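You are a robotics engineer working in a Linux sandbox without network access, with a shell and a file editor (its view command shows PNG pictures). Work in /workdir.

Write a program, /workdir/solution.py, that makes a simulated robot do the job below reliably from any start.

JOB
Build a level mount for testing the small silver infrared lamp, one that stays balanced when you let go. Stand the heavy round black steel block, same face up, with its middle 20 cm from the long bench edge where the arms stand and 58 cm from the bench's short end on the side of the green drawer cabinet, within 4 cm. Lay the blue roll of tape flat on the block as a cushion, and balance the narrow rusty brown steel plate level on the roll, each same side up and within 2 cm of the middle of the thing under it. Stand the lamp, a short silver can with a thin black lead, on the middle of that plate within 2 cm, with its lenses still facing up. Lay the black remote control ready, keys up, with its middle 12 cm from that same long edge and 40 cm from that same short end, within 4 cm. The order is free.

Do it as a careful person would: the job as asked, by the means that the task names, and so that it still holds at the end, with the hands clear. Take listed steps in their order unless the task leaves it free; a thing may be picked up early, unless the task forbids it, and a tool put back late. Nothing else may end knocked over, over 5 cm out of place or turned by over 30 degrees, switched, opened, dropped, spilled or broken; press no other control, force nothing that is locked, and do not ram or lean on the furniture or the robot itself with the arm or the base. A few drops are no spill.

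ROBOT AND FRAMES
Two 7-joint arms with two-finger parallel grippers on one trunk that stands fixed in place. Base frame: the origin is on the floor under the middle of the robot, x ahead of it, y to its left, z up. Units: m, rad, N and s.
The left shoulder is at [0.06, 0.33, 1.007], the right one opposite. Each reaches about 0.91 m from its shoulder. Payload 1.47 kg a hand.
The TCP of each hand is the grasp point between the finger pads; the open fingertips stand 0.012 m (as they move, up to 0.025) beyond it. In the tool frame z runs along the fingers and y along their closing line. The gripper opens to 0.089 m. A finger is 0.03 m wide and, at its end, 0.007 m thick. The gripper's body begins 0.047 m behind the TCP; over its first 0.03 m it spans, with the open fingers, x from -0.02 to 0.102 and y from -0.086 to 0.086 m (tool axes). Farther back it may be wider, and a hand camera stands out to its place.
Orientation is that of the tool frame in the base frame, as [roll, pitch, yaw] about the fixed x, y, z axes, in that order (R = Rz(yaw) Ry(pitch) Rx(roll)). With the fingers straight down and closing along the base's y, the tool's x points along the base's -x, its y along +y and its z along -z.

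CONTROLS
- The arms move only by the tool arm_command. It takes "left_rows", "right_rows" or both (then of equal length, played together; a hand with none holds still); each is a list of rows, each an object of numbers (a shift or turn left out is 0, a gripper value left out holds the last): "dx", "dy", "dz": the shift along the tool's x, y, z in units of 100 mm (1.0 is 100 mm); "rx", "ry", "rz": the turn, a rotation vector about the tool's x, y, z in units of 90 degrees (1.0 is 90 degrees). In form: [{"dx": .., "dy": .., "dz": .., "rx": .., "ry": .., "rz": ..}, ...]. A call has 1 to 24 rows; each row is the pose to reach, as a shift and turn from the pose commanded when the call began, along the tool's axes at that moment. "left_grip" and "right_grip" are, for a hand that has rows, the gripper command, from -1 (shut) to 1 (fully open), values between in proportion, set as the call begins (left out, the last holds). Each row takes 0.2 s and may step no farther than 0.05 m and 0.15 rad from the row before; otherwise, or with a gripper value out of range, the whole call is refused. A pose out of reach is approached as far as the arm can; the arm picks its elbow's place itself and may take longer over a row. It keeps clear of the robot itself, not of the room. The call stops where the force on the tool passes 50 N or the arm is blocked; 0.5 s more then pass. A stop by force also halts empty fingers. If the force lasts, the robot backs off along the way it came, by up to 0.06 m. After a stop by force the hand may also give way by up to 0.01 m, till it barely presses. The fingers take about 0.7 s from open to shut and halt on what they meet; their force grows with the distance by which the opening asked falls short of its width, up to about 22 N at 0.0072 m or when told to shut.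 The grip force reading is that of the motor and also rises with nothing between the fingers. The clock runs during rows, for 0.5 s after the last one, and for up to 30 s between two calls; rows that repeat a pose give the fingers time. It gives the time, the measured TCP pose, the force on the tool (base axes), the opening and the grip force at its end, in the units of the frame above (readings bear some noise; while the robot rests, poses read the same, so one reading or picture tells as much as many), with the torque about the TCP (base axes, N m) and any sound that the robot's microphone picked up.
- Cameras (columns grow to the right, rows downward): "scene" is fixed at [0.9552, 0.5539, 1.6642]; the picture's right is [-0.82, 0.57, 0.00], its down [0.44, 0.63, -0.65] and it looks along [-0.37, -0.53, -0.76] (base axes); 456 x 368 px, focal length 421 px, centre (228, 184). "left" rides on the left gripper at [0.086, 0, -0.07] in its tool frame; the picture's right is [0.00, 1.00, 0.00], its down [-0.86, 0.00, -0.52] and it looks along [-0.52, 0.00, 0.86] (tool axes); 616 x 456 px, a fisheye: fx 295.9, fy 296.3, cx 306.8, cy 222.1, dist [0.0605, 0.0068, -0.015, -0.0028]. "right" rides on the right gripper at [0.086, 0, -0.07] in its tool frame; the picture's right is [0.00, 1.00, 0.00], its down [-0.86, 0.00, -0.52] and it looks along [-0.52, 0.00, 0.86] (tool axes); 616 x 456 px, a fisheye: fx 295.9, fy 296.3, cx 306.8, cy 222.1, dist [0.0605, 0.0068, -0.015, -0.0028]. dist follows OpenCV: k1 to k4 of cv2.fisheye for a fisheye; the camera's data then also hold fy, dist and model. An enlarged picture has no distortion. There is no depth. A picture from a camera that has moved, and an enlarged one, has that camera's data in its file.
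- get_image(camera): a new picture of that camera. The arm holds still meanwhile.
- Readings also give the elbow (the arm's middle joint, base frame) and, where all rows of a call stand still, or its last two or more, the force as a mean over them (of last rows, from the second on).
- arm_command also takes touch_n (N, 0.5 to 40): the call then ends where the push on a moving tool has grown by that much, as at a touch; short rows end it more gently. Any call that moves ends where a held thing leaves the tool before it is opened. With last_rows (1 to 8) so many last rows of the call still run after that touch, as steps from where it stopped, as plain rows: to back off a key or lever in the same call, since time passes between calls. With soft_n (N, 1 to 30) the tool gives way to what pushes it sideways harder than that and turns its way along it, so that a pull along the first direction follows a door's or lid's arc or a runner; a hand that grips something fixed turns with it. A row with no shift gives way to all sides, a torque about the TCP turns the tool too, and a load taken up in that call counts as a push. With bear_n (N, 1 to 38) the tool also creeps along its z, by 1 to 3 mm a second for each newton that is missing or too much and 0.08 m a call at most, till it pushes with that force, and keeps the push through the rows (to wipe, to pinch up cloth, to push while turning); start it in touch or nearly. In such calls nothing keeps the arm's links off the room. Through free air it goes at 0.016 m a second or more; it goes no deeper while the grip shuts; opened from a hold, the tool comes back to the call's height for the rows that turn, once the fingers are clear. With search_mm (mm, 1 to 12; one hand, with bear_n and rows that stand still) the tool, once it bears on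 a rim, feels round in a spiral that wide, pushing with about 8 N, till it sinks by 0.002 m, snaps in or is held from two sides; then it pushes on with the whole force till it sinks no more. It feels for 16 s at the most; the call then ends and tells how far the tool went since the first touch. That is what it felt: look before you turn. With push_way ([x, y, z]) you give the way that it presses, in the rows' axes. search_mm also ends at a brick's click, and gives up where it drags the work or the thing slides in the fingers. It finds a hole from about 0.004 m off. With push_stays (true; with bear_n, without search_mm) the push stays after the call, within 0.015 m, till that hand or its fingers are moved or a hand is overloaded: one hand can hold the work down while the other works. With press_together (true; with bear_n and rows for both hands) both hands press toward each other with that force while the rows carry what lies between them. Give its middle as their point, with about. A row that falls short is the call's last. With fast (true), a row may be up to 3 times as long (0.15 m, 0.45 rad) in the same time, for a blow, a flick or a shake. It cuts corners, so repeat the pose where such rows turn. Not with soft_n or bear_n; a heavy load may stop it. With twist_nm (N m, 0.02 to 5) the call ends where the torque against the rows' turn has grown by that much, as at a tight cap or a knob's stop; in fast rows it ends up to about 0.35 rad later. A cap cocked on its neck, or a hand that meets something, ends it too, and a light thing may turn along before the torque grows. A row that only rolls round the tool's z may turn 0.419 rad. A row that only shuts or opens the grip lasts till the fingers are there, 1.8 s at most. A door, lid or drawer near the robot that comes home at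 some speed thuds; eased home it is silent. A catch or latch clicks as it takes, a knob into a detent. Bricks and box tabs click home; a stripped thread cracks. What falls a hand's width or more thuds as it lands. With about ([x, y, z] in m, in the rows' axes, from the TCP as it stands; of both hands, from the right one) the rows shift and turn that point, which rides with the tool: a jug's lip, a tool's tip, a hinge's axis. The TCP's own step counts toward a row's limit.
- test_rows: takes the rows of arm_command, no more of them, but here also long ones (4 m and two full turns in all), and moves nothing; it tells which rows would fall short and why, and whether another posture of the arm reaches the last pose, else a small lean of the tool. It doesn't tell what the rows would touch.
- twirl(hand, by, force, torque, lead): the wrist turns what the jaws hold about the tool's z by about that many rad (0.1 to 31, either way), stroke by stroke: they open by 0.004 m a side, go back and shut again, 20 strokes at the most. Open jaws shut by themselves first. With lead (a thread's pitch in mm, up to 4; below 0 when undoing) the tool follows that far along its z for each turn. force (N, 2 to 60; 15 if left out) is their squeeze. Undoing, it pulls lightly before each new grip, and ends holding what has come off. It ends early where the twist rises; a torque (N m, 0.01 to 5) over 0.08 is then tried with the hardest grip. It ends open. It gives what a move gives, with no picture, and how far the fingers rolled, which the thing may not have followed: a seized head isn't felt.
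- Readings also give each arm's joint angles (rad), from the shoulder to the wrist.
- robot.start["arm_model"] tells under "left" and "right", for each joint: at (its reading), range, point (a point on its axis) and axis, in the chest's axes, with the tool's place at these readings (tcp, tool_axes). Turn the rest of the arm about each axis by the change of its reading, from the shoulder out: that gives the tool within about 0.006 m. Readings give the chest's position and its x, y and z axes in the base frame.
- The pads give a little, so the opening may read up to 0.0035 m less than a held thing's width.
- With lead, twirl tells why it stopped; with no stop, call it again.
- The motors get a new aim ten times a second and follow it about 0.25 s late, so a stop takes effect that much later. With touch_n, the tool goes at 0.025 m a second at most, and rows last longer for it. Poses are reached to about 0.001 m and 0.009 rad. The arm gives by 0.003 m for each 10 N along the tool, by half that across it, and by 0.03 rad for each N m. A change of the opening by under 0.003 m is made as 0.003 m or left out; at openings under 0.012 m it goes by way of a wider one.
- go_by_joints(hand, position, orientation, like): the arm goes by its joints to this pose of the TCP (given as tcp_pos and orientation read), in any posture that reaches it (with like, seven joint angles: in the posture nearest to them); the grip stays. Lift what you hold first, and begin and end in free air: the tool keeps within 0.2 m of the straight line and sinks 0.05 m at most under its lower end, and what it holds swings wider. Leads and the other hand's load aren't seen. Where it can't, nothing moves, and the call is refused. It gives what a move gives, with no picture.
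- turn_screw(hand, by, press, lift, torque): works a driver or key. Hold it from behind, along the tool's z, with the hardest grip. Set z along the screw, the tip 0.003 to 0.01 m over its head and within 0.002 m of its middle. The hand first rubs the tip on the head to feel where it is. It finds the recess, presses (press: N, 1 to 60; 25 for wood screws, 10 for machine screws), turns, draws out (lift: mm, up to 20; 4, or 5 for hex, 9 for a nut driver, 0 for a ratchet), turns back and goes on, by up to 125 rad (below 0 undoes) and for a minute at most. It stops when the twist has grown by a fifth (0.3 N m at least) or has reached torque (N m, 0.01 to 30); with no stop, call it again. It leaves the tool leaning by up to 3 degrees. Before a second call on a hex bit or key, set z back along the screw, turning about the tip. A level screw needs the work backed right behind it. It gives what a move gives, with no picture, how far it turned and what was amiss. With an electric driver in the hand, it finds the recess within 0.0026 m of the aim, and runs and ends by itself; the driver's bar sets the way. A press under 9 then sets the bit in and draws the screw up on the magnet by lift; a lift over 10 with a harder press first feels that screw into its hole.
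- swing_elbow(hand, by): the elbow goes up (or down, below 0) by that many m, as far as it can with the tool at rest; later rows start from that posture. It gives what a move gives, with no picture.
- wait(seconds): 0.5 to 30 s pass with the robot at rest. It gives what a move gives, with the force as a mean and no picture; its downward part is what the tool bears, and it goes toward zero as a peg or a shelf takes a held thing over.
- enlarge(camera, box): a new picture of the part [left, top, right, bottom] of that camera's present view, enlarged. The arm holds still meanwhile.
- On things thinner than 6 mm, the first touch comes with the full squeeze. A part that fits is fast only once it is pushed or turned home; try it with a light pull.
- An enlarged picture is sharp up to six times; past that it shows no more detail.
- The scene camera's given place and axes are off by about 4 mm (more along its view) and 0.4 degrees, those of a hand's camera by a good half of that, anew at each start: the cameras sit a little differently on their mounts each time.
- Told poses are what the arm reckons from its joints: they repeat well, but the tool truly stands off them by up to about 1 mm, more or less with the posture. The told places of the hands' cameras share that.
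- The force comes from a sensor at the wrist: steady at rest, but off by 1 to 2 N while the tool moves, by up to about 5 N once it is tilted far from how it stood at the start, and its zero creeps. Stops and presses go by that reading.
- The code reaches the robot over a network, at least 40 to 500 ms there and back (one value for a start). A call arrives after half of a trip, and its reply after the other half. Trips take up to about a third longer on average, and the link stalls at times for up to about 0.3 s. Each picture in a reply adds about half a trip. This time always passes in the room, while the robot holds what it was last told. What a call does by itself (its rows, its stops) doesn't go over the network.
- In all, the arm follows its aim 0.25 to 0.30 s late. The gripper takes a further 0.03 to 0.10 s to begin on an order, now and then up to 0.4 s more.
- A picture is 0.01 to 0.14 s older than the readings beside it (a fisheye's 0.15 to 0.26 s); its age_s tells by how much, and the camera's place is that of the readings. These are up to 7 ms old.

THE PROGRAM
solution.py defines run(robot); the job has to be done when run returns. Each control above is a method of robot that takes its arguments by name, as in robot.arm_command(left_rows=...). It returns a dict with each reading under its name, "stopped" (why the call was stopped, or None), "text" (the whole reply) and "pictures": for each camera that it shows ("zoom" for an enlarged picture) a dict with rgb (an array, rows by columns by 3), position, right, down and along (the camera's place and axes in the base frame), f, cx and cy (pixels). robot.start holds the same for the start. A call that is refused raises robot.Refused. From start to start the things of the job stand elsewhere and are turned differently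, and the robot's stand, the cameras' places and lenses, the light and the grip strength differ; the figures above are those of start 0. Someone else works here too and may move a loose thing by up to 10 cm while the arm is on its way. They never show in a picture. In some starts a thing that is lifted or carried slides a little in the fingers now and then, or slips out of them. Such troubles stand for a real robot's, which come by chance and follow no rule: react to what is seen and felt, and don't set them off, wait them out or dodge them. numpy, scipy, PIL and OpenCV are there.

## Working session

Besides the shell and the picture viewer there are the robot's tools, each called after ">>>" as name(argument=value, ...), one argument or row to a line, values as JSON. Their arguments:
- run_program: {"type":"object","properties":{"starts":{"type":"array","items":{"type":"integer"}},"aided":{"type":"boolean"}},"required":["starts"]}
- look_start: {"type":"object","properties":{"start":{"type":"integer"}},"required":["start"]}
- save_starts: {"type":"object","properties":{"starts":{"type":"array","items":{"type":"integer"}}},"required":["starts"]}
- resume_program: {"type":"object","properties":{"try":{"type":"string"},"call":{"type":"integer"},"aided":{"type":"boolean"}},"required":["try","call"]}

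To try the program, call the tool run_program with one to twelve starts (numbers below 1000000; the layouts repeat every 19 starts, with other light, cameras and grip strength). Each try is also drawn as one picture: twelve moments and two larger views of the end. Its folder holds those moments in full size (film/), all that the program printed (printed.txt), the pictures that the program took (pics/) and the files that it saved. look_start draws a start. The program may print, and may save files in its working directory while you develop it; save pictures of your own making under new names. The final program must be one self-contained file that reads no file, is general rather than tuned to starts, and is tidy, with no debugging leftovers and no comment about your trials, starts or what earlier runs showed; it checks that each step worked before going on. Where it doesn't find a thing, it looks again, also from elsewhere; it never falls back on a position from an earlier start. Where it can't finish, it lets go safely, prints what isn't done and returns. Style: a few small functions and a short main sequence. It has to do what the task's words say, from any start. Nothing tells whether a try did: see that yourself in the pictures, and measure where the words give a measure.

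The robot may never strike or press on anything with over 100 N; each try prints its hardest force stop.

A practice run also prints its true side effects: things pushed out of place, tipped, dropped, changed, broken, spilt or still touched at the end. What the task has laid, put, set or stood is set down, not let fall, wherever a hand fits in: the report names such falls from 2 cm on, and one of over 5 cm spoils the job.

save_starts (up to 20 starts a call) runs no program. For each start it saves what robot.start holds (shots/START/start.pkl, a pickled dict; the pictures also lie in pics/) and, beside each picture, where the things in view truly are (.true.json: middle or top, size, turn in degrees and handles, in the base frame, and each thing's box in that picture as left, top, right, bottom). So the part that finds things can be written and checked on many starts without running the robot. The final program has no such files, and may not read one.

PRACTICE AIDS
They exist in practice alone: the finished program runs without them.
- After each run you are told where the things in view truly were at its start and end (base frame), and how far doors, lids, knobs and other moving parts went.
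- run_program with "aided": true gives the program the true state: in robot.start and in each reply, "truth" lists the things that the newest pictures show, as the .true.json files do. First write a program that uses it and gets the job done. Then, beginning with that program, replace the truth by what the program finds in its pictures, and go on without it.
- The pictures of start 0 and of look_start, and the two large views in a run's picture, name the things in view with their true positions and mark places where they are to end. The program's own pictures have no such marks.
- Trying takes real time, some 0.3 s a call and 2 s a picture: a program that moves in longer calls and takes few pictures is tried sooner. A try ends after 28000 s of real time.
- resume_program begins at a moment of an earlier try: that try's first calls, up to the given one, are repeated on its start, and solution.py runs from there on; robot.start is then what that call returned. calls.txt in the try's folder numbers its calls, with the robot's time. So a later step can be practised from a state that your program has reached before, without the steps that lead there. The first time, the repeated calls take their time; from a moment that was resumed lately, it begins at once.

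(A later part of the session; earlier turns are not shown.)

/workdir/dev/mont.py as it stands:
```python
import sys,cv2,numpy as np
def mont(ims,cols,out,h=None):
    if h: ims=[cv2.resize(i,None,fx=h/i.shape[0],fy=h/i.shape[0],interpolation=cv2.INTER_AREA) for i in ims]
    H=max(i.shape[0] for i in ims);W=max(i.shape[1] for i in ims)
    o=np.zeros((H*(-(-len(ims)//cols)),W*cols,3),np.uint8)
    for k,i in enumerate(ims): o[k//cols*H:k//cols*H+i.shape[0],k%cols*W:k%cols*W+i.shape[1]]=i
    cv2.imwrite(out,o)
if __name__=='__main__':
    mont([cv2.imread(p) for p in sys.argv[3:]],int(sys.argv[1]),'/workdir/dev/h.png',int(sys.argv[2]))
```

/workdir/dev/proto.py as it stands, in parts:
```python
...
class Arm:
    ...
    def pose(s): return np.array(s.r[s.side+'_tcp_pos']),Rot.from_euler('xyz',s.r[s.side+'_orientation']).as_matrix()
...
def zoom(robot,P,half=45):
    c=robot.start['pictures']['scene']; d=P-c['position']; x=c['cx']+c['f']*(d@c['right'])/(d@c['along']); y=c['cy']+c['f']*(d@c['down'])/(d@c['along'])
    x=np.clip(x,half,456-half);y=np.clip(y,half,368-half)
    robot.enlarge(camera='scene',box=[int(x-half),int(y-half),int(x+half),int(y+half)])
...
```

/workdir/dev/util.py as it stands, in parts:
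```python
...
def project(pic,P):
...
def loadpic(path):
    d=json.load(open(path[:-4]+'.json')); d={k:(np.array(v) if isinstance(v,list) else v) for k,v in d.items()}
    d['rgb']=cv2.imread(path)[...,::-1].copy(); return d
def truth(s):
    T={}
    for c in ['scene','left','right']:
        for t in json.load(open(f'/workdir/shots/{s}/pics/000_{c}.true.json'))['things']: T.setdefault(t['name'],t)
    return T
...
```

>>> run_program(
  starts=[1,4,6,8,15,18],
  aided=true,
)

```text
start 1: the program ran to its end; ended at 27 s after 20 calls; force stops 0; side effects: none; picture: runs/005_start1/film.png
truly, at the start (base frame, m): round steel block middle [0.592, -0.536, 0.879], turned 48.0 degrees; test area top [0.375, -0.417, 0.86], turned -135.0 degrees; insulating tape middle [0.487, -0.565, 0.873], turned -83.0 degrees; rusty steel plate middle [0.405, -0.438, 0.863], turned -135.0 degrees; infrared lamp middle [0.703, -0.241, 0.895], turned -135.0 degrees; remote control middle [0.714, -0.343, 0.866], turned -135.0 degrees; test recorder plug middle [0.239, -0.85, 0.93], turned 135.0 degrees; video coupler lead middle [0.202, -0.676, 0.863]; coupler's green jack middle [0.136, -0.659, 0.867], turned -135.0 degrees; erase button middle [0.366, -0.684, 0.911], slid to -0.0 (shut 0.0, open 0.002); test recorder middle [0.382, -0.757, 0.962], turned 135.0 degrees; coupler's grey jack middle [0.186, -0.61, 0.867], turned 45.0 degrees; snapshot button middle [0.392, -0.71, 0.911], slid to -0.0 (shut 0.0, open 0.002); test recorder cord middle [0.269, -0.811, 0.871]; marker pen middle [0.084, -0.593, 0.869], turned -132.0 degrees; recorder switch middle [0.369, -0.642, 0.887], turned to -12.0 degrees (shut -12.0, open 12.0)
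truly, at the end (base frame, m): round steel block middle [0.592, -0.536, 0.879], turned 48.0 degrees; test area top [0.375, -0.417, 0.86], turned -135.0 degrees; insulating tape middle [0.487, -0.565, 0.873], turned -83.0 degrees; rusty steel plate middle [0.405, -0.438, 0.863], turned -135.0 degrees; infrared lamp middle [0.703, -0.241, 0.895], turned -135.0 degrees; remote control middle [0.714, -0.343, 0.866], turned -135.0 degrees; extension plug middle [0.493, -0.259, 0.865], turned -59.0 degrees; extension jack middle [0.48, -0.207, 0.866], turned 128.0 degrees; black extension lead middle [0.555, -0.219, 0.863]; small black plug middle [0.618, -0.341, 0.865], turned 153.0 degrees; black power lead middle [0.634, -0.349, 0.88]; camera stand middle [0.56, -0.144, 0.893], turned to -0.0 degrees (shut 0.0, open 70.0); plug-in adapter middle [0.66, -0.404, 0.879], turned -135.0 degrees; log key middle [0.678, -0.323, 0.873], slid to -0.0 (shut 0.0, open 0.001); info key middle [0.684, -0.329, 0.873], slid to -0.0 (shut 0.0, open 0.001); zoom key middle [0.686, -0.316, 0.873], slid to -0.0 (shut 0.0, open 0.001)
truly, parts that move: erase button slides from 0 (shut) to 2 (open) mm: -0 at the start, -0 to -0 on the way, -0 at the end; snapshot button slides from 0 (shut) to 2 (open) mm: -0 at the start, -0 to -0 on the way, -0 at the end; recorder switch turns from -12 (shut) to 12 (open) degrees: -12 at the start, -12 to -12 on the way, -12 at the end; record button slides from 0 (shut) to 2 (open) mm: -0 at the start, -0 to -0 on the way, -0 at the end; blue right key slides from 0 (shut) to 1 (open) mm: -0 at the start, -0 to -0 on the way, -0 at the end; blue up key slides from 0 (shut) to 1 (open) mm: -0 at the start, -0 to -0 on the way, -0 at the end; blue enter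 key slides from 0 (shut) to 1 (open) mm: -0 at the start, -0 to -0 on the way, -0 at the end; escape key slides from 0 (shut) to 1 (open) mm: -0 at the start, -0 to -0 on the way, -0 at the end
3.5 left joints p=[0.3225, 0.4741, 1.1772] F=[0.0, -0.1, 0.1] T=[0.01, 0.01, 0.01] w=0.0888 f=0.0 q=[-0.2, -0.7, -0.2, 2.1, -0.1, 1.6, 0.1] stop=None
6.4 right joints p=[0.3231, -0.4738, 1.1767] F=[0.2, 0.0, 0.1] T=[0.01, 0.03, 0.0] w=0.0888 f=0.1 q=[-0.5, -0.7, -0.0, 2.1, -0.0, 1.6, 0.0] stop=None
8.4 right end p=[0.1325, -0.6055, 1.1735] F=[0.6, -0.2, 0.6] T=[0.06, 0.07, -0.04] w=0.0888 f=0.0 q=[-0.9, -1.1, -0.2, 2.4, -0.3, 1.2, 0.3] stop=None
11.4 right s1 p=[0.3813, -0.4687, 1.1323] F=[0.5, 0.0, 0.5] T=[0.01, 0.09, -0.02] w=0.0888 f=0.0 q=[-0.3, -0.9, -0.0, 2.5, -0.1, 0.9, 0.0] stop=None
14.1 right round steel block p=[0.5628, -0.5239, 0.9738] F=[0.5, -0.1, 0.5] T=[0.02, 0.09, -0.01] w=0.0888 f=0.1 q=[-0.3, -0.1, -0.1, 2.4, -0.0, 0.2, 0.0] stop=None
15.7 right insulating tape p=[0.4598, -0.5504, 0.9738] F=[0.9, -0.1, 1.4] T=[0.07, 0.2, -0.02] w=0.0888 f=0.1 q=[-0.4, -0.4, -0.1, 2.6, -0.1, 0.3, 0.1] stop=None
17.2 right rusty steel plate p=[0.3746, -0.4288, 0.9729] F=[0.4, -0.4, 1.0] T=[0.06, 0.12, 0.02] w=0.0888 f=0.0 q=[-0.3, -1.0, -0.0, 3.0, -0.1, 0.5, 0.1] stop=None
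19.4 right s2 p=[0.5907, -0.2719, 1.1353] F=[0.0, 0.2, 0.3] T=[-0.02, 0.02, -0.01] w=0.0888 f=0.2 q=[0.0, -0.2, 0.1, 2.1, 0.0, 0.7, -0.0] stop=None
21.3 right remote control p=[0.6823, -0.3426, 0.9737] F=[0.2, 0.4, 0.7] T=[-0.05, 0.07, -0.03] w=0.0888 f=0.0 q=[-0.0, 0.2, 0.0, 2.1, 0.0, 0.3, 0.0] stop=None
23.4 right infrared lamp p=[0.6721, -0.246, 0.973] F=[0.4, 0.0, 0.4] T=[0.0, 0.08, 0.01] w=0.0888 f=0.1 q=[0.1, 0.2, 0.1, 2.1, -0.0, 0.3, 0.0] stop=None
27.0 right  p=[0.4252, -0.3541, 1.0013] F=[0.2, 0.3, -0.1] T=[-0.02, 0.02, 0.01] w=0.0888 f=0.1 q=[-0.0, -0.4, -0.0, 2.3, -0.0, 1.2, 1.5] stop=None

start 4: the program ran to its end; ended at 32 s after 21 calls; force stops 0; side effects: none; picture: runs/005_start4/film.png
truly, at the start (base frame, m): round steel block middle [0.721, -0.172, 0.88], turned 161.0 degrees; test area top [0.56, -0.13, 0.86], turned -90.0 degrees; insulating tape middle [0.888, -0.07, 0.872], turned -154.0 degrees; rusty steel plate middle [0.525, -0.254, 0.863], turned -90.0 degrees; infrared lamp middle [0.668, 0.227, 0.895], turned -90.0 degrees; remote control middle [0.62, 0.088, 0.866], turned -177.0 degrees; camera stand middle [0.498, 0.194, 0.893], turned to -0.0 degrees (shut 0.0, open 70.0); pink power jack middle [0.436, 0.201, 0.866], turned -169.0 degrees; extension jack middle [0.486, 0.093, 0.866], turned 173.0 degrees; camera B2 video jack middle [0.437, 0.215, 0.867], turned 180.0 degrees; black power lead middle [0.464, 0.206, 0.869]; black video lead middle [0.464, 0.212, 0.868]; coupler's grey jack middle [0.563, -0.4, 0.867], turned 90.0 degrees; wing nut middle [0.525, 0.189, 0.873], turned to -0.0 degrees (shut 0.0, open 90.0); marker pen middle [0.478, -0.46, 0.869], turned -87.0 degrees; extension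 plug middle [0.531, 0.065, 0.865], turned -14.0 degrees
truly, at the end (base frame, m): round steel block middle [0.721, -0.172, 0.88], turned 161.0 degrees; test area top [0.56, -0.13, 0.86], turned -90.0 degrees; insulating tape middle [0.888, -0.07, 0.872], turned -154.0 degrees; rusty steel plate middle [0.525, -0.254, 0.863], turned -90.0 degrees; infrared lamp middle [0.668, 0.227, 0.895], turned -90.0 degrees; remote control middle [0.62, 0.088, 0.866], turned -177.0 degrees; all channels key middle [0.612, 0.04, 0.873], slid to -0.0 (shut 0.0, open 0.001); channel three key middle [0.611, 0.052, 0.873], slid to -0.0 (shut 0.0, open 0.001); red power key middle [0.633, 0.041, 0.873], slid to -0.0 (shut 0.0, open 0.001); channel two key middle [0.622, 0.052, 0.873], slid to -0.0 (shut 0.0, open 0.001); extension plug middle [0.531, 0.065, 0.865], turned -14.0 degrees; channel six key middle [0.611, 0.062, 0.873], slid to -0.0 (shut 0.0, open 0.001); channel one key middle [0.632, 0.053, 0.873], slid to -0.0 (shut 0.0, open 0.001); channel five key middle [0.621, 0.062, 0.873], slid to -0.0 (shut 0.0, open 0.001); escape key middle [0.61, 0.071, 0.873], slid to -0.0 (shut 0.0, open 0.001); channel four key middle [0.632, 0.063, 0.873], slid to -0.0 (shut 0.0, open 0.001)
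truly, parts that move: camera stand turns from 0 (shut) to 70 (open) degrees: -0 at the start, -0 to -0 on the way, -0 at the end; wing nut turns from 0 (shut) to 90 (open) degrees: -0 at the start, -0 to -0 on the way, -0 at the end; recorder switch turns from -12 (shut) to 12 (open) degrees: -12 at the start, -12 to -12 on the way, -12 at the end; erase button slides from 0 (shut) to 2 (open) mm: -0 at the start, -0 to -0 on the way, -0 at the end; snapshot button slides from 0 (shut) to 2 (open) mm: -0 at the start, -0 to -0 on the way, -0 at the end; blue up key slides from 0 (shut) to 1 (open) mm: -0 at the start, -0 to -0 on the way, -0 at the end; record button slides from 0 (shut) to 2 (open) mm: -0 at the start, -0 to -0 on the way, -0 at the end; red power key slides from 0 (shut) to 1 (open) mm: -0 at the start, -0 to -0 on the way, -0 at the end
3.8 left joints p=[0.3235, 0.4739, 1.1769] F=[0.0, 0.0, -0.7] T=[0.03, -0.01, 0.02] w=0.0888 f=0.0 q=[-0.2, -0.7, -0.2, 2.1, -0.1, 1.6, 0.1] stop=None
7.3 right joints p=[0.3234, -0.4736, 1.1768] F=[-0.3, -0.4, 0.2] T=[0.06, -0.03, 0.04] w=0.0888 f=0.0 q=[-0.5, -0.7, -0.0, 2.1, -0.0, 1.6, 0.0] stop=None
9.0 right end p=[0.5201, -0.4423, 1.1753] F=[0.5, -0.6, 1.0] T=[0.07, 0.09, 0.02] w=0.0888 f=0.0 q=[-0.3, -0.4, 0.1, 2.1, 0.1, 0.9, -0.0] stop=None
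11.3 right s1 p=[0.5993, -0.1585, 1.1332] F=[0.1, -0.5, 0.8] T=[0.04, 0.07, 0.03] w=0.0888 f=0.0 q=[-0.1, -0.1, 0.4, 2.0, 0.1, 0.7, -0.1] stop=None
13.1 right round steel block p=[0.6905, -0.1805, 0.9734] F=[0.3, -0.8, -0.1] T=[0.1, 0.05, 0.07] w=0.0888 f=0.0 q=[-0.1, 0.3, 0.3, 2.0, -0.2, 0.3, 0.1] stop=None
14.9 right insulating tape p=[0.8334, -0.0871, 0.9742] F=[0.3, -0.1, -0.2] T=[0.02, 0.06, 0.01] w=0.0888 f=0.1 q=[0.1, 0.9, 0.3, 1.0, -0.3, 0.7, 0.1] stop=None
17.3 right rusty steel plate p=[0.4937, -0.2586, 0.9737] F=[-0.4, -0.2, 0.1] T=[0.03, 0.0, 0.01] w=0.0888 f=0.0 q=[-0.0, -0.4, 0.2, 2.7, 0.2, 0.3, -0.2] stop=None
20.0 right park p=[0.3235, -0.4743, 1.1769] F=[-0.1, -0.6, 0.3] T=[0.09, 0.02, 0.02] w=0.0888 f=0.1 q=[-0.4, -0.7, -0.0, 2.1, -0.0, 1.6, 0.0] stop=None
23.2 left s2 p=[0.5998, 0.16, 1.1333] F=[0.1, 0.2, -0.2] T=[-0.03, 0.02, -0.01] w=0.0888 f=0.1 q=[0.1, -0.1, 0.2, 2.0, 0.0, 0.7, -0.0] stop=None
25.0 left remote control p=[0.5911, 0.1007, 0.9736] F=[0.0, 0.3, -0.1] T=[-0.05, 0.03, -0.02] w=0.0888 f=0.1 q=[0.2, 0.0, 0.2, 2.2, -0.0, 0.3, 0.0] stop=None
27.3 left infrared lamp p=[0.6368, 0.2304, 0.9736] F=[0.1, 0.0, -0.3] T=[0.0, 0.03, 0.0] w=0.0888 f=0.1 q=[0.1, 0.1, 0.1, 2.2, -0.0, 0.3, 0.0] stop=None
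31.5 left  p=[0.551, -0.0485, 1.0008] F=[0.0, -0.1, -0.1] T=[0.02, -0.01, 0.0] w=0.0888 f=0.0 q=[0.4, 0.6, 0.4, 1.2, -0.2, 1.4, -0.9] stop=None

start 6: the program ran to its end; ended at 32 s after 21 calls; force stops 0; side effects: none; picture: runs/005_start6/film.png
truly, at the start (base frame, m): round steel block middle [0.828, -0.102, 0.877], turned -77.0 degrees; test area top [0.51, -0.08, 0.86], turned -90.0 degrees; insulating tape middle [0.771, -0.069, 0.872], turned 97.0 degrees; rusty steel plate middle [0.589, -0.212, 0.863], turned -90.0 degrees; infrared lamp middle [0.618, 0.277, 0.895], turned -90.0 degrees; remote control middle [0.697, 0.212, 0.866], turned -90.0 degrees; camera stand middle [0.448, 0.244, 0.893], turned to -0.0 degrees (shut 0.0, open 70.0); extension jack middle [0.436, 0.143, 0.866], turned 173.0 degrees; pink power jack middle [0.386, 0.251, 0.866], turned -169.0 degrees; black power lead middle [0.414, 0.256, 0.869]; camera B2 video jack middle [0.387, 0.265, 0.867], turned 180.0 degrees; extension plug middle [0.481, 0.115, 0.865], turned -14.0 degrees; black video lead middle [0.414, 0.262, 0.868]; wing nut middle [0.475, 0.239, 0.873], turned to -0.0 degrees (shut 0.0, open 90.0); black extension lead middle [0.497, 0.188, 0.863]; bullet camera middle [0.489, 0.285, 0.892], turned -104.0 degrees
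truly, at the end (base frame, m): round steel block middle [0.828, -0.102, 0.877], turned -77.0 degrees; test area top [0.51, -0.08, 0.86], turned -90.0 degrees; insulating tape middle [0.771, -0.069, 0.872], turned 97.0 degrees; rusty steel plate middle [0.589, -0.212, 0.863], turned -90.0 degrees; infrared lamp middle [0.618, 0.277, 0.895], turned -90.0 degrees; remote control middle [0.697, 0.212, 0.866], turned -90.0 degrees; extension plug middle [0.481, 0.115, 0.865], turned -14.0 degrees; extension jack middle [0.436, 0.143, 0.866], turned 173.0 degrees; black extension lead middle [0.497, 0.188, 0.863]; small black plug middle [0.628, 0.146, 0.865], turned -163.0 degrees; black power lead middle [0.645, 0.151, 0.88]; camera stand middle [0.448, 0.244, 0.893], turned to -0.0 degrees (shut 0.0, open 70.0); wing nut middle [0.475, 0.239, 0.873], turned to -0.0 degrees (shut 0.0, open 90.0); plug-in adapter middle [0.703, 0.131, 0.879], turned -90.0 degrees; log key middle [0.658, 0.201, 0.873], slid to -0.0 (shut 0.0, open 0.001); info key middle [0.666, 0.201, 0.873], slid to -0.0 (shut 0.0, open 0.001)
truly, parts that move: camera stand turns from 0 (shut) to 70 (open) degrees: -0 at the start, -0 to 4.6 on the way, -0 at the end; wing nut turns from 0 (shut) to 90 (open) degrees: -0 at the start, -0 to -0 on the way, -0 at the end; recorder switch turns from -12 (shut) to 12 (open) degrees: -12 at the start, -12 to -12 on the way, -12 at the end; erase button slides from 0 (shut) to 2 (open) mm: -0 at the start, -0 to -0 on the way, -0 at the end; snapshot button slides from 0 (shut) to 2 (open) mm: -0 at the start, -0 to -0 on the way, -0 at the end; record button slides from 0 (shut) to 2 (open) mm: -0 at the start, -0 to -0 on the way, -0 at the end; supply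 switch turns from -12 (shut) to 12 (open) degrees: -12 at the start, -12 to -12 on the way, -12 at the end; lamp bracket turns from 0 (shut) to 80 (open) degrees: 0 at the start, 0 to 0 on the way, 0 at the end
3.8 left joints p=[0.3235, 0.4742, 1.1764] F=[0.2, -0.1, -0.1] T=[0.03, 0.01, 0.01] w=0.0887 f=0.0 q=[-0.2, -0.7, -0.2, 2.1, -0.1, 1.6, 0.2] stop=None
7.4 right joints p=[0.3234, -0.4741, 1.1769] F=[0.2, 0.0, -0.2] T=[0.0, 0.02, 0.0] w=0.0887 f=0.1 q=[-0.5, -0.7, -0.0, 2.1, -0.0, 1.6, 0.0] stop=None
9.4 right end p=[0.4686, -0.3943, 1.1744] F=[-0.2, 0.4, 0.3] T=[-0.02, -0.02, -0.02] w=0.0887 f=0.1 q=[-0.3, -0.6, 0.1, 2.3, 0.1, 0.9, -0.1] stop=None
11.9 right s1 p=[0.5522, -0.1131, 1.1343] F=[-0.4, 0.0, 0.6] T=[-0.03, -0.02, -0.01] w=0.0887 f=0.0 q=[-0.1, -0.3, 0.4, 2.0, 0.2, 0.7, -0.1] stop=None
14.7 right round steel block p=[0.7972, -0.1115, 0.9724] F=[0.3, 0.4, -0.1] T=[-0.05, 0.02, -0.03] w=0.0887 f=0.0 q=[0.1, 0.7, 0.3, 1.3, -0.3, 0.6, 0.2] stop=None
16.1 right insulating tape p=[0.7419, -0.0801, 0.9736] F=[0.5, -0.1, -0.1] T=[0.0, 0.05, 0.01] w=0.0887 f=0.1 q=[0.1, 0.5, 0.3, 1.6, -0.3, 0.5, 0.2] stop=None
18.4 right rusty steel plate p=[0.5586, -0.2191, 0.9742] F=[0.5, 0.3, 0.4] T=[-0.04, 0.09, -0.01] w=0.0887 f=0.1 q=[-0.1, -0.2, 0.4, 2.5, 0.2, 0.3, -0.2] stop=None
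21.8 right park p=[0.3225, -0.4732, 1.1765] F=[0.7, -0.3, -0.6] T=[0.03, 0.08, 0.0] w=0.0887 f=0.0 q=[-0.5, -0.7, -0.0, 2.1, -0.0, 1.6, 0.0] stop=None
24.1 left s2 p=[0.5494, 0.2078, 1.1353] F=[-0.2, 0.3, 0.5] T=[0.0, -0.03, -0.01] w=0.0887 f=0.0 q=[0.2, -0.3, 0.1, 2.1, 0.0, 0.7, -0.0] stop=None
26.2 left remote control p=[0.6668, 0.2174, 0.9743] F=[0.7, 0.2, 0.9] T=[0.01, 0.11, 0.0] w=0.0887 f=0.1 q=[0.1, 0.2, 0.1, 2.1, -0.0, 0.3, 0.0] stop=None
28.1 left infrared lamp p=[0.586, 0.28, 0.9724] F=[0.1, -0.2, 0.4] T=[0.05, 0.03, 0.02] w=0.0887 f=0.0 q=[0.1, -0.1, 0.0, 2.4, 0.0, 0.2, -0.0] stop=None
31.3 left  p=[0.5022, 0.0, 0.9991] F=[-0.1, 0.1, 0.3] T=[-0.01, -0.03, 0.0] w=0.0887 f=0.0 q=[0.4, 0.3, 0.3, 1.6, -0.1, 1.3, -0.5] stop=None

start 8: the program ran to its end; ended at 35 s after 21 calls; force stops 0; side effects: tape doesn't lie flat; picture: runs/005_start8/film.png
truly, at the start (base frame, m): round steel block middle [0.657, -0.007, 0.881], turned -53.0 degrees; test area top [0.51, -0.08, 0.86], turned -90.0 degrees; insulating tape middle [0.744, -0.085, 0.875], turned -121.0 degrees; rusty steel plate middle [0.494, -0.152, 0.863], turned -90.0 degrees; infrared lamp middle [0.618, 0.277, 0.895], turned -90.0 degrees; remote control middle [0.697, 0.212, 0.866], turned -90.0 degrees; camera stand middle [0.448, 0.244, 0.893], turned to -0.0 degrees (shut 0.0, open 70.0); extension jack middle [0.436, 0.143, 0.866], turned 173.0 degrees; extension plug middle [0.481, 0.115, 0.865], turned -14.0 degrees; pink power jack middle [0.386, 0.251, 0.866], turned -169.0 degrees; black power lead middle [0.414, 0.256, 0.869]; black video lead middle [0.414, 0.262, 0.868]; wing nut middle [0.475, 0.239, 0.873], turned to -0.0 degrees (shut 0.0, open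 90.0); camera B2 video jack middle [0.387, 0.265, 0.867], turned 180.0 degrees; black extension lead middle [0.497, 0.188, 0.863]; bullet camera middle [0.489, 0.285, 0.892], turned -104.0 degrees
truly, at the end (base frame, m): round steel block middle [0.657, -0.007, 0.881], turned -53.0 degrees; test area top [0.51, -0.08, 0.86], turned -90.0 degrees; insulating tape middle [0.744, -0.085, 0.875], turned -121.0 degrees; rusty steel plate middle [0.494, -0.152, 0.863], turned -90.0 degrees; infrared lamp middle [0.618, 0.277, 0.895], turned -90.0 degrees; remote control middle [0.697, 0.212, 0.866], turned -90.0 degrees; extension plug middle [0.481, 0.115, 0.865], turned -14.0 degrees; extension jack middle [0.436, 0.143, 0.866], turned 173.0 degrees; black extension lead middle [0.497, 0.188, 0.863]; small black plug middle [0.628, 0.146, 0.865], turned -163.0 degrees; black power lead middle [0.645, 0.151, 0.88]; camera stand middle [0.448, 0.244, 0.893], turned to -0.0 degrees (shut 0.0, open 70.0); wing nut middle [0.475, 0.239, 0.873], turned to -0.0 degrees (shut 0.0, open 90.0); plug-in adapter middle [0.703, 0.131, 0.879], turned -90.0 degrees; log key middle [0.658, 0.201, 0.873], slid to -0.0 (shut 0.0, open 0.001); info key middle [0.666, 0.201, 0.873], slid to -0.0 (shut 0.0, open 0.001)
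truly, parts that move: camera stand turns from 0 (shut) to 70 (open) degrees: -0 at the start, -0 to 4.6 on the way, -0 at the end; wing nut turns from 0 (shut) to 90 (open) degrees: -0 at the start, -0 to -0 on the way, -0 at the end; recorder switch turns from -12 (shut) to 12 (open) degrees: -12 at the start, -12 to -12 on the way, -12 at the end; erase button slides from 0 (shut) to 2 (open) mm: -0 at the start, -0 to -0 on the way, -0 at the end; snapshot button slides from 0 (shut) to 2 (open) mm: -0 at the start, -0 to -0 on the way, -0 at the end; blue right key slides from 0 (shut) to 1 (open) mm: -0 at the start, -0 to -0 on the way, -0 at the end; blue down key slides from 0 (shut) to 1 (open) mm: -0 at the start, -0 to -0 on the way, -0 at the end; blue enter key slides from 0 (shut) to 1 (open) mm: -0 at the start, -0 to -0 on the way, -0 at the end
3.8 left joints p=[0.323, 0.4741, 1.1765] F=[0.2, 0.2, 0.1] T=[-0.01, 0.03, -0.01] w=0.0888 f=0.1 q=[-0.2, -0.7, -0.1, 2.1, -0.1, 1.6, 0.1] stop=None
7.6 right joints p=[0.3233, -0.4741, 1.1768] F=[-0.4, -0.2, -0.1] T=[0.02, -0.06, 0.01] w=0.0888 f=0.0 q=[-0.5, -0.7, -0.0, 2.1, -0.0, 1.6, 0.0] stop=None
9.3 right end p=[0.4688, -0.3944, 1.1737] F=[-0.4, 0.3, 0.4] T=[-0.04, -0.02, -0.01] w=0.0888 f=0.0 q=[-0.3, -0.6, 0.1, 2.3, 0.1, 0.9, -0.1] stop=None
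12.7 right s1 p=[0.5513, -0.1141, 1.1337] F=[-0.1, 0.1, 0.5] T=[-0.04, 0.03, 0.0] w=0.0888 f=0.0 q=[-0.0, -0.3, 0.4, 2.1, 0.2, 0.7, -0.1] stop=None
14.9 right round steel block p=[0.6302, -0.021, 0.9745] F=[-0.1, 0.3, 0.8] T=[-0.06, 0.03, -0.02] w=0.0888 f=0.1 q=[0.1, 0.3, 0.4, 1.9, -0.3, 0.3, 0.2] stop=None
16.6 right insulating tape p=[0.7141, -0.0957, 0.9732] F=[-0.3, 0.4, 0.4] T=[-0.05, -0.01, -0.02] w=0.0888 f=0.1 q=[-0.0, 0.4, 0.4, 1.7, -0.3, 0.4, 0.2] stop=None
19.8 right rusty steel plate p=[0.4649, -0.1614, 0.9731] F=[-0.2, -0.1, 0.1] T=[0.0, -0.01, 0.01] w=0.0888 f=0.1 q=[0.0, -0.5, 0.4, 2.7, 0.4, 0.3, -0.3] stop=None
23.0 right park p=[0.323, -0.4749, 1.1766] F=[-0.8, 0.0, -0.2] T=[-0.03, -0.11, 0.01] w=0.0888 f=0.0 q=[-0.5, -0.7, 0.0, 2.1, 0.0, 1.6, -0.0] stop=None
25.4 left s2 p=[0.5491, 0.2074, 1.1343] F=[-0.5, 0.4, 0.4] T=[-0.03, -0.04, -0.03] w=0.0888 f=0.1 q=[0.1, -0.3, 0.1, 2.1, 0.1, 0.7, -0.0] stop=None
27.8 left remote control p=[0.6672, 0.2172, 0.9731] F=[-0.2, 0.0, -0.2] T=[0.0, -0.04, -0.01] w=0.0888 f=0.0 q=[0.1, 0.2, 0.1, 2.1, -0.0, 0.3, 0.0] stop=None
30.3 left infrared lamp p=[0.5869, 0.2801, 0.9743] F=[-0.1, -0.2, -0.2] T=[0.03, -0.03, 0.02] w=0.0888 f=0.1 q=[0.1, -0.1, 0.0, 2.4, 0.0, 0.2, -0.0] stop=None
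34.3 left  p=[0.5015, -0.0003, 1.0005] F=[0.4, 0.2, 0.4] T=[-0.05, 0.06, 0.01] w=0.0888 f=0.1 q=[0.4, 0.3, 0.2, 1.6, -0.1, 1.3, -1.1] stop=None

start 15: the program ran to its end; ended at 27 s after 20 calls; force stops 0; side effects: none; picture: runs/005_start15/film.png
truly, at the start (base frame, m): round steel block middle [0.618, 0.526, 0.877], turned 103.0 degrees; test area top [0.452, 0.34, 0.86], turned -45.0 degrees; insulating tape middle [0.687, 0.474, 0.872], turned 23.0 degrees; rusty steel plate middle [0.387, 0.285, 0.863], turned -45.0 degrees; infrared lamp middle [0.276, 0.668, 0.895], turned -45.0 degrees; remote control middle [0.378, 0.679, 0.866], turned -45.0 degrees; extension plug middle [0.294, 0.457, 0.865], turned 31.0 degrees; extension jack middle [0.242, 0.445, 0.866], turned -142.0 degrees; camera stand middle [0.179, 0.525, 0.893], turned to -0.0 degrees (shut 0.0, open 70.0); black extension lead middle [0.254, 0.52, 0.863]; marker pen middle [0.628, 0.048, 0.869], turned -42.0 degrees; bullet camera middle [0.18, 0.583, 0.892], turned -59.0 degrees; black power lead middle [0.146, 0.509, 0.869]; black video lead middle [0.143, 0.513, 0.868]; pink power jack middle [0.131, 0.486, 0.866], turned -124.0 degrees; black power lead middle [0.385, 0.598, 0.88]
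truly, at the end (base frame, m): round steel block middle [0.618, 0.526, 0.877], turned 103.0 degrees; test area top [0.452, 0.34, 0.86], turned -45.0 degrees; insulating tape middle [0.687, 0.474, 0.872], turned 23.0 degrees; rusty steel plate middle [0.387, 0.285, 0.863], turned -45.0 degrees; infrared lamp middle [0.276, 0.668, 0.895], turned -45.0 degrees; remote control middle [0.378, 0.679, 0.866], turned -45.0 degrees; extension plug middle [0.294, 0.457, 0.865], turned 31.0 degrees; extension jack middle [0.242, 0.445, 0.866], turned -142.0 degrees; black extension lead middle [0.254, 0.52, 0.863]; small black plug middle [0.376, 0.583, 0.865], turned -117.0 degrees; black power lead middle [0.385, 0.598, 0.88]; camera stand middle [0.179, 0.525, 0.893], turned to -0.0 degrees (shut 0.0, open 70.0); wing nut middle [0.201, 0.54, 0.873], turned to -0.0 degrees (shut 0.0, open 90.0); plug-in adapter middle [0.439, 0.625, 0.879], turned -45.0 degrees; log key middle [0.358, 0.643, 0.873], slid to -0.0 (shut 0.0, open 0.001); info key middle [0.364, 0.649, 0.873], slid to -0.0 (shut 0.0, open 0.001)
truly, parts that move: camera stand turns from 0 (shut) to 70 (open) degrees: -0 at the start, -0 to -0 on the way, -0 at the end; log key slides from 0 (shut) to 1 (open) mm: -0 at the start, -0 to -0 on the way, -0 at the end; zoom key slides from 0 (shut) to 1 (open) mm: -0 at the start, -0 to -0 on the way, -0 at the end; info key slides from 0 (shut) to 1 (open) mm: -0 at the start, -0 to -0 on the way, -0 at the end; erase button slides from 0 (shut) to 2 (open) mm: -0 at the start, -0 to -0 on the way, -0 at the end; recorder switch turns from -12 (shut) to 12 (open) degrees: -12 at the start, -12 to -12 on the way, -12 at the end; snapshot button slides from 0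 (shut) to 2 (open) mm: -0 at the start, -0 to -0 on the way, -0 at the end; record button slides from 0 (shut) to 2 (open) mm: -0 at the start, -0 to -0 on the way, -0 at the end
3.3 left joints p=[0.3231, 0.4738, 1.1768] F=[-0.1, 0.4, -0.1] T=[-0.05, -0.01, -0.02] w=0.0887 f=0.1 q=[-0.2, -0.7, -0.2, 2.1, -0.1, 1.6, 0.2] stop=None
6.7 right joints p=[0.3229, -0.4739, 1.177] F=[0.1, -0.2, -0.1] T=[0.03, 0.02, 0.01] w=0.0887 f=0.0 q=[-0.5, -0.7, -0.0, 2.1, -0.0, 1.6, 0.0] stop=None
10.1 left end p=[0.6416, 0.1184, 1.1768] F=[-0.2, 0.0, 0.1] T=[0.01, -0.01, 0.0] w=0.0887 f=0.2 q=[0.2, 0.1, 0.2, 1.6, -0.0, 0.9, 0.0] stop=None
12.9 left s1 p=[0.4847, 0.3712, 1.1336] F=[-0.5, -0.2, 0.0] T=[0.03, -0.05, 0.0] w=0.0887 f=0.0 q=[-0.1, -0.6, -0.0, 2.4, -0.0, 0.8, 0.0] stop=None
14.7 left round steel block p=[0.589, 0.5156, 0.974] F=[-0.8, 0.2, 0.2] T=[-0.01, -0.06, -0.05] w=0.0887 f=0.1 q=[-0.2, -0.0, -0.2, 2.3, -0.0, 0.2, 0.0] stop=None
15.8 left insulating tape p=[0.657, 0.4676, 0.9734] F=[-0.4, 0.2, 0.4] T=[0.01, -0.02, -0.02] w=0.0887 f=0.0 q=[-0.1, 0.2, -0.1, 2.1, 0.0, 0.3, -0.0] stop=None
18.3 left rusty steel plate p=[0.3547, 0.2902, 0.9737] F=[-0.4, 0.4, 0.1] T=[-0.05, -0.03, -0.03] w=0.0887 f=0.1 q=[0.1, -1.2, 0.1, 3.1, 0.1, 0.7, -0.1] stop=None
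20.5 left s2 p=[0.2821, 0.5651, 1.1341] F=[-0.4, 0.0, 0.1] T=[0.01, -0.03, -0.02] w=0.0887 f=0.0 q=[-0.6, -1.0, -0.1, 2.5, -0.2, 1.0, 0.1] stop=None
23.0 left remote control p=[0.3566, 0.6562, 0.9746] F=[-0.4, 0.0, 0.4] T=[-0.03, -0.01, -0.03] w=0.0887 f=0.1 q=[-0.7, -0.4, -0.2, 2.7, -0.2, 0.3, 0.2] stop=None
24.3 left infrared lamp p=[0.2581, 0.6407, 0.9728] F=[-1.1, 0.0, 0.6] T=[-0.02, -0.08, -0.09] w=0.0887 f=0.0 q=[-0.8, -0.8, -0.2, 2.9, -0.3, 0.4, 0.2] stop=None
27.4 left  p=[0.3897, 0.3911, 1.0005] F=[-0.2, 0.2, 0.1] T=[-0.04, -0.02, 0.0] w=0.0887 f=0.0 q=[-0.7, -0.5, 0.4, 2.4, 0.2, 1.3, 1.3] stop=None

start 18: the program ran to its end; ended at 38 s after 21 calls; force stops 0; side effects: none; picture: runs/005_start18/film.png
truly, at the start (base frame, m): round steel block middle [0.82, -0.063, 0.879], turned -46.0 degrees; test area top [0.56, -0.08, 0.86], turned -90.0 degrees; insulating tape middle [0.888, -0.126, 0.871], turned -88.0 degrees; rusty steel plate middle [0.563, -0.119, 0.863], turned -90.0 degrees; infrared lamp middle [0.668, 0.277, 0.895], turned -90.0 degrees; remote control middle [0.747, 0.212, 0.866], turned -90.0 degrees; extension jack middle [0.486, 0.143, 0.866], turned 173.0 degrees; camera stand middle [0.498, 0.244, 0.893], turned to -0.0 degrees (shut 0.0, open 70.0); pink power jack middle [0.436, 0.251, 0.866], turned -169.0 degrees; camera B2 video jack middle [0.437, 0.265, 0.867], turned 180.0 degrees; black power lead middle [0.464, 0.256, 0.869]; black video lead middle [0.464, 0.262, 0.868]; extension plug middle [0.531, 0.115, 0.865], turned -14.0 degrees; wing nut middle [0.525, 0.239, 0.873], turned to -0.0 degrees (shut 0.0, open 90.0); black extension lead middle [0.547, 0.188, 0.863]; bullet camera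 middle [0.539, 0.285, 0.892], turned -104.0 degrees
truly, at the end (base frame, m): round steel block middle [0.82, -0.063, 0.879], turned -46.0 degrees; test area top [0.56, -0.08, 0.86], turned -90.0 degrees; insulating tape middle [0.888, -0.126, 0.871], turned -88.0 degrees; rusty steel plate middle [0.563, -0.119, 0.863], turned -90.0 degrees; infrared lamp middle [0.668, 0.277, 0.895], turned -90.0 degrees; remote control middle [0.747, 0.212, 0.866], turned -90.0 degrees; extension plug middle [0.531, 0.115, 0.865], turned -14.0 degrees; extension jack middle [0.486, 0.143, 0.866], turned 173.0 degrees; black extension lead middle [0.547, 0.188, 0.863]; small black plug middle [0.678, 0.146, 0.865], turned -163.0 degrees; black power lead middle [0.695, 0.151, 0.88]; camera stand middle [0.498, 0.244, 0.893], turned to -0.0 degrees (shut 0.0, open 70.0); wing nut middle [0.525, 0.239, 0.873], turned to -0.0 degrees (shut 0.0, open 90.0); plug-in adapter middle [0.753, 0.131, 0.879], turned -90.0 degrees; log key middle [0.708, 0.201, 0.873], slid to -0.0 (shut 0.0, open 0.001); info key middle [0.716, 0.201, 0.873], slid to -0.0 (shut 0.0, open 0.001)
truly, parts that move: camera stand turns from 0 (shut) to 70 (open) degrees: -0 at the start, -0 to 4.6 on the way, -0 at the end; wing nut turns from 0 (shut) to 90 (open) degrees: -0 at the start, -0 to -0 on the way, -0 at the end; recorder switch turns from -12 (shut) to 12 (open) degrees: -12 at the start, -12 to -12 on the way, -12 at the end; erase button slides from 0 (shut) to 2 (open) mm: -0 at the start, -0 to -0 on the way, -0 at the end; snapshot button slides from 0 (shut) to 2 (open) mm: -0 at the start, -0 to -0 on the way, -0 at the end; record button slides from 0 (shut) to 2 (open) mm: -0 at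 the start, -0 to -0 on the way, -0 at the end; supply switch turns from -12 (shut) to 12 (open) degrees: -12 at the start, -12 to -12 on the way, -12 at the end; wing nut turns from 0 (shut) to 90 (open) degrees: -0 at the start, -0 to -0 on the way, -0 at the end
3.8 left joints p=[0.3235, 0.4738, 1.1769] F=[0.5, -0.6, -0.2] T=[0.09, 0.05, 0.04] w=0.0888 f=0.1 q=[-0.2, -0.7, -0.2, 2.1, -0.1, 1.6, 0.2] stop=None
7.5 right joints p=[0.3232, -0.4736, 1.1773] F=[0.4, 0.2, 0.1] T=[-0.04, 0.07, -0.02] w=0.0888 f=0.1 q=[-0.5, -0.7, -0.0, 2.1, -0.0, 1.6, 0.0] stop=None
9.3 right end p=[0.5186, -0.3952, 1.1746] F=[0.1, 0.2, 0.7] T=[-0.02, 0.06, -0.05] w=0.0888 f=0.0 q=[-0.3, -0.5, 0.1, 2.1, 0.1, 0.9, -0.1] stop=None
12.0 right s1 p=[0.5992, -0.1111, 1.1334] F=[-0.1, -0.4, 0.6] T=[0.02, 0.02, -0.02] w=0.0888 f=0.3 q=[-0.0, -0.1, 0.4, 1.9, 0.1, 0.7, -0.0] stop=None
15.2 right round steel block p=[0.7901, -0.0732, 0.9738] F=[0.2, 0.2, 0.2] T=[-0.03, 0.04, -0.05] w=0.0888 f=0.0 q=[0.1, 0.7, 0.3, 1.3, -0.3, 0.6, 0.2] stop=None
17.7 right insulating tape p=[0.8478, -0.1349, 0.9722] F=[0.3, 0.3, 0.4] T=[-0.05, 0.07, -0.04] w=0.0888 f=0.0 q=[0.1, 0.9, 0.3, 1.0, -0.3, 0.7, 0.1] stop=None
20.3 right rusty steel plate p=[0.5341, -0.1319, 0.9736] F=[0.0, 0.2, 0.0] T=[-0.01, 0.02, -0.04] w=0.0888 f=0.1 q=[-0.1, -0.2, 0.5, 2.5, 0.3, 0.2, -0.2] stop=None
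24.1 right park p=[0.3224, -0.4722, 1.18] F=[0.1, 0.1, 0.2] T=[-0.02, 0.03, -0.01] w=0.0888 f=0.1 q=[-0.5, -0.7, 0.0, 2.1, 0.0, 1.6, 0.0] stop=None
27.5 left s2 p=[0.5988, 0.2072, 1.1329] F=[0.4, -0.3, -0.2] T=[0.01, 0.05, 0.02] w=0.0888 f=0.1 q=[0.1, -0.2, 0.1, 2.0, 0.0, 0.7, -0.0] stop=None
30.5 left remote control p=[0.7153, 0.2162, 0.9736] F=[0.4, -0.5, -0.1] T=[0.04, 0.04, 0.05] w=0.0888 f=0.0 q=[0.1, 0.3, 0.1, 1.9, -0.0, 0.4, 0.0] stop=None
32.7 left infrared lamp p=[0.6359, 0.279, 0.9723] F=[0.2, -0.3, 0.2] T=[0.02, 0.05, 0.04] w=0.0888 f=0.1 q=[0.1, 0.0, 0.0, 2.2, -0.0, 0.3, 0.0] stop=None
37.6 left  p=[0.5501, 0.0005, 0.9999] F=[0.4, 0.0, -0.4] T=[0.0, 0.05, 0.0] w=0.0888 f=0.1 q=[0.3, 0.4, 0.3, 1.4, -0.1, 1.3, -1.1] stop=None
```

```bash
cd /workdir; ls runs/005_start1; cat > dev/t2.py <<'E'
import sys; sys.path.insert(0,'dev')
from util import *
from mont import mont
ims=[]
for s in [1,4,6,8,15,18]:
    p,R=pickle.load(open(f'runs/005_start{s}/pose.pkl','rb'))
    pic=loadpic(glob.glob(f'runs/005_start{s}/pics/*zoom.png')[0])
    im=cv2.resize(pic['rgb'][...,::-1],None,fx=1.4,fy=1.4)
    for x in np.arange(-0.1,0.101,0.02):
        for z in np.arange(-0.24,0.03,0.02):
            q=project(pic,p+R@[x,0,z])*1.4
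            cv2.circle(im,(int(q[0]),int(q[1])),2,(0,0,255) if abs(x)<1e-6 or abs(z)<1e-6 or abs(z+.1)<1e-6 else (0,255,0),-1)
    ims.append(im)
mont([ims[i] for i in (1,3,5)],3,'dev/h.png')
E
python3 dev/t2.py
```

```text
calls.txt
data.pkl
film
film.png
pics
pose.pkl
printed.txt
solution.py
```

View /workdir/dev/h.png

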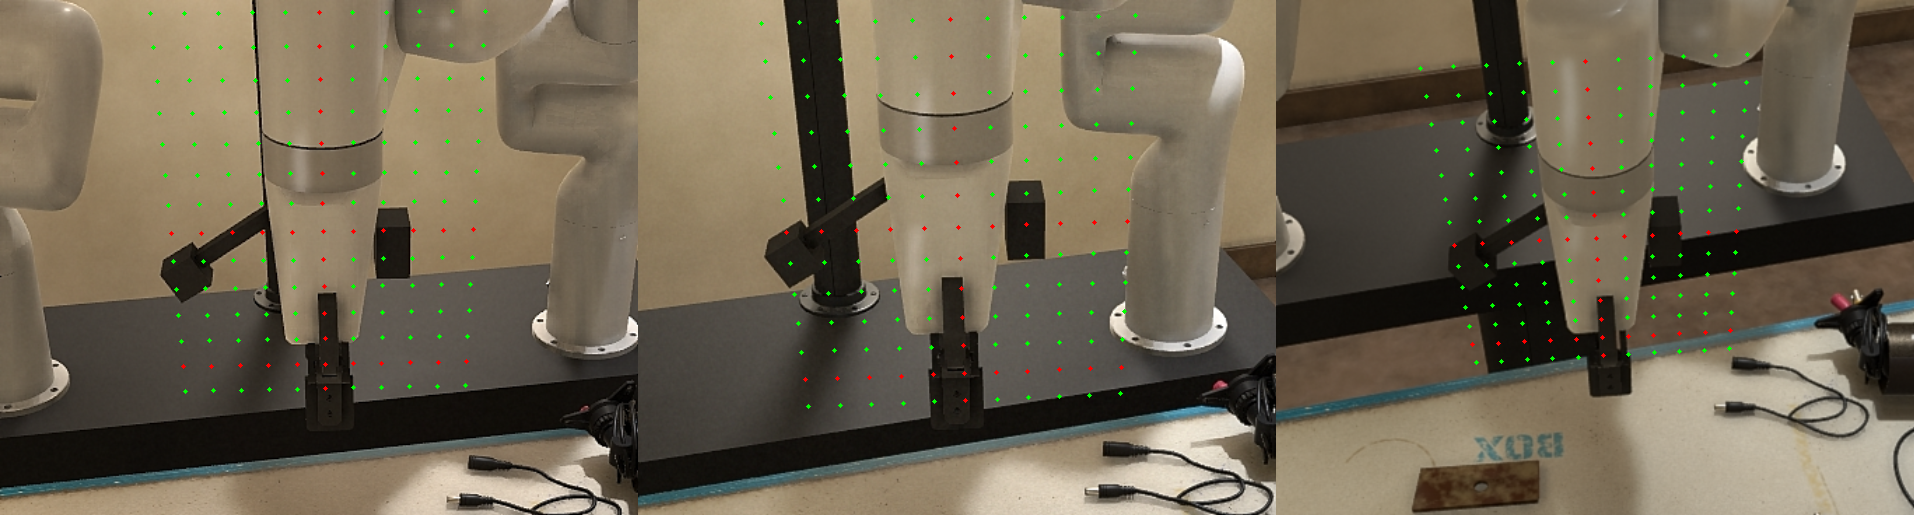

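```bash
cd /workdir; cat > dev/t3.py <<'E'
import sys; sys.path.insert(0,'dev')
from util import *
from mont import mont
ims=[]
for s in [1,6,15,18]:
    data,O,U,V=pickle.load(open(f'runs/005_start{s}/data.pkl','rb'))
    for tag,pic,T,w in data:
        if tag in('end','s1','s2','infrared lamp'): ims.append(pic['rgb'][...,::-1])
mont(ims,4,'dev/h.png',320)
E
python3 dev/t3.py
```

```text
(no output)
```

View /workdir/dev/h.png

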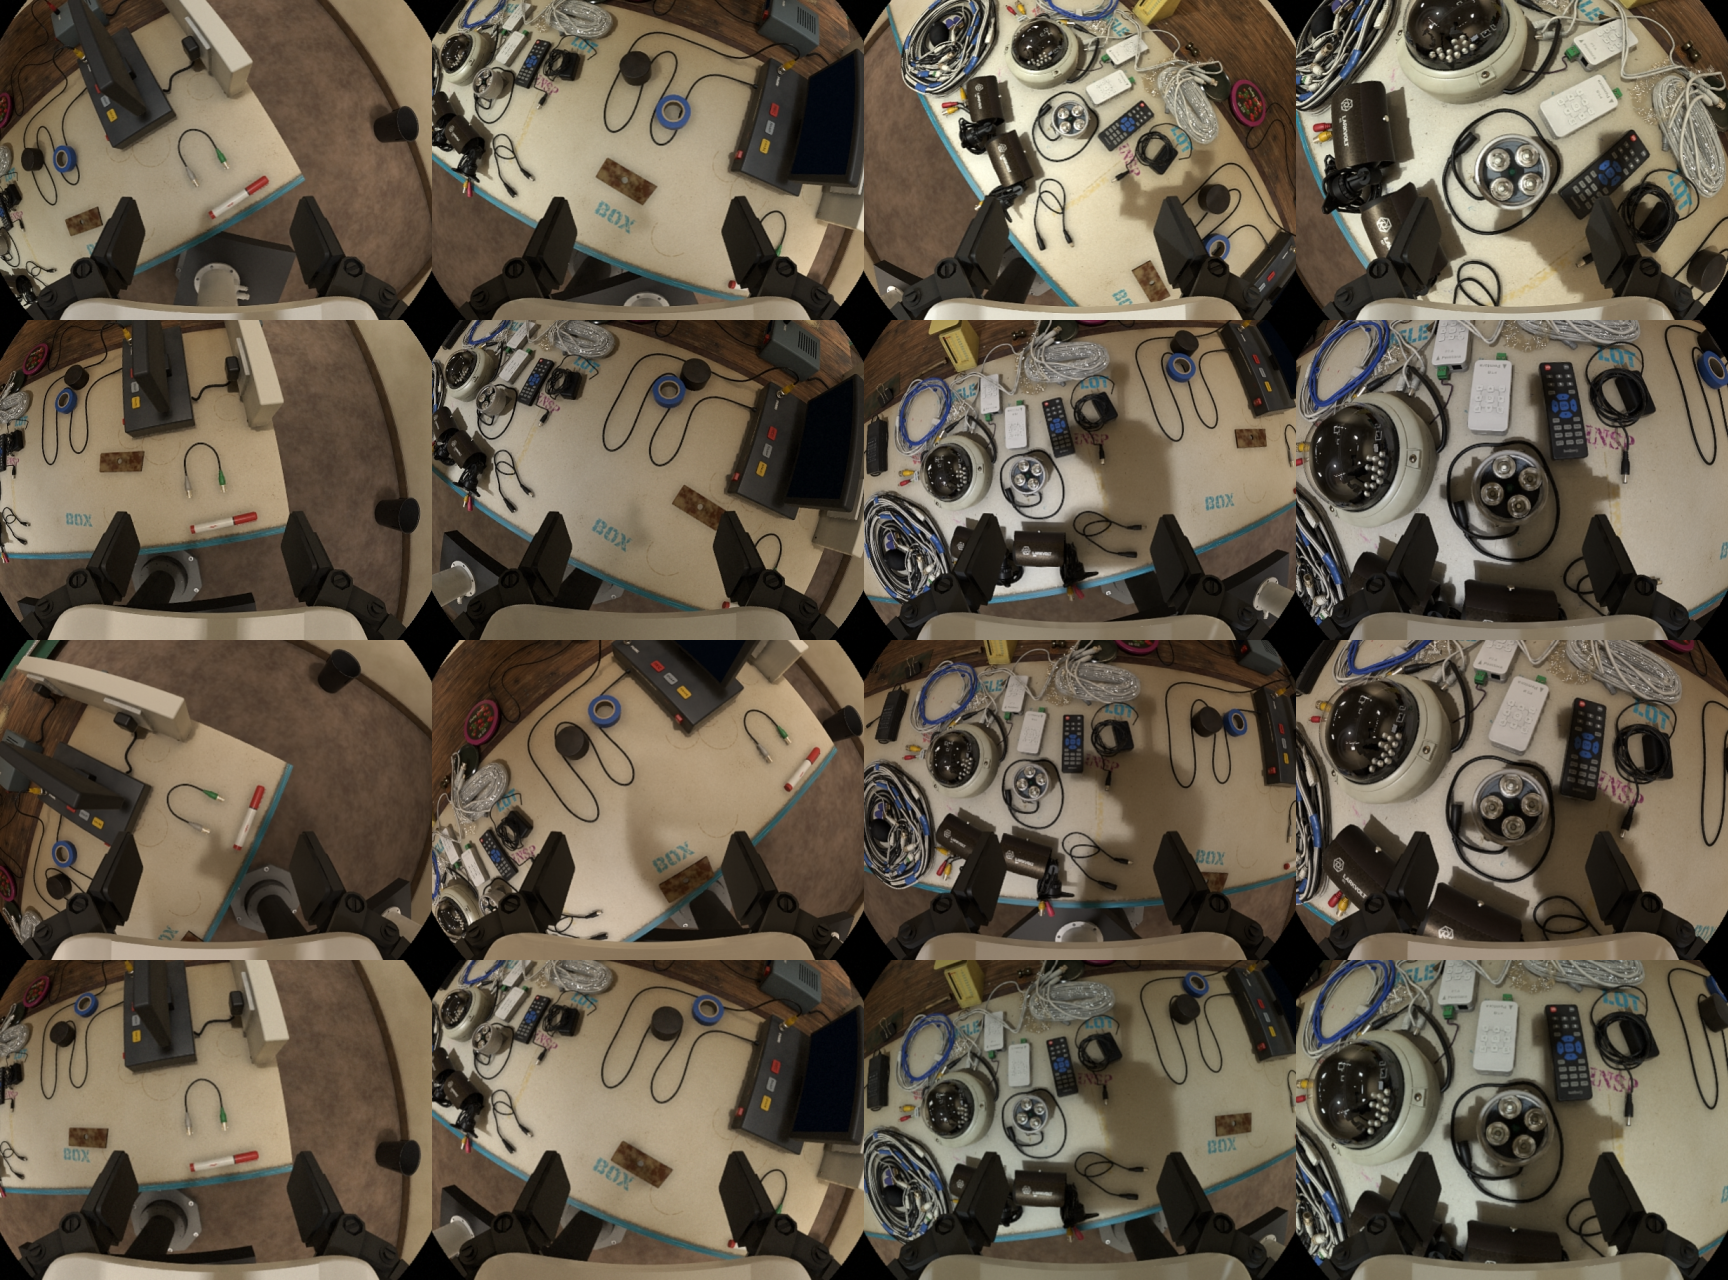

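```bash
cd /workdir; cat > dev/t4.py <<'E'
import sys; sys.path.insert(0,'dev')
from util import *
from mont import mont
ims=[]
for s in [1,8,15]:
    data,O,U,V=pickle.load(open(f'runs/005_start{s}/data.pkl','rb'))
    TT=truth(s)
    for tag,pic,T,w in data:
        if tag in TT:
            t=TT[tag]; z=t['centre'][2]+t['size'][2]/2
            a=np.radians(t['yaw']+90)+{'infrared lamp':-0.423,'rusty steel plate':-0.14}.get(tag,0)
            g=(np.arange(360)-179.5)*0.0004
            x,y=np.meshgrid(g,g,indexing='ij')
            P=np.dstack([t['centre'][0]+x*np.cos(a)-y*np.sin(a),t['centre'][1]+x*np.sin(a)+y*np.cos(a),np.full(x.shape,z)])
            m=project(pic,P).astype(np.float32)
            o=cv2.remap(pic['rgb'],m[...,0],m[...,1],cv2.INTER_CUBIC)[...,::-1].copy()
            o=(255*(o/255.)**0.75).astype(np.uint8)
            for i in range(5,360,25):
                for j in range(5,360,25): cv2.circle(o,(i,j),1,(0,0,255) if 180 in (i,j) else (0,255,0),-1)
            ims.append(o)
mont(ims,5,'dev/h.png')
E
python3 dev/t4.py
```

```text
(no output)
```

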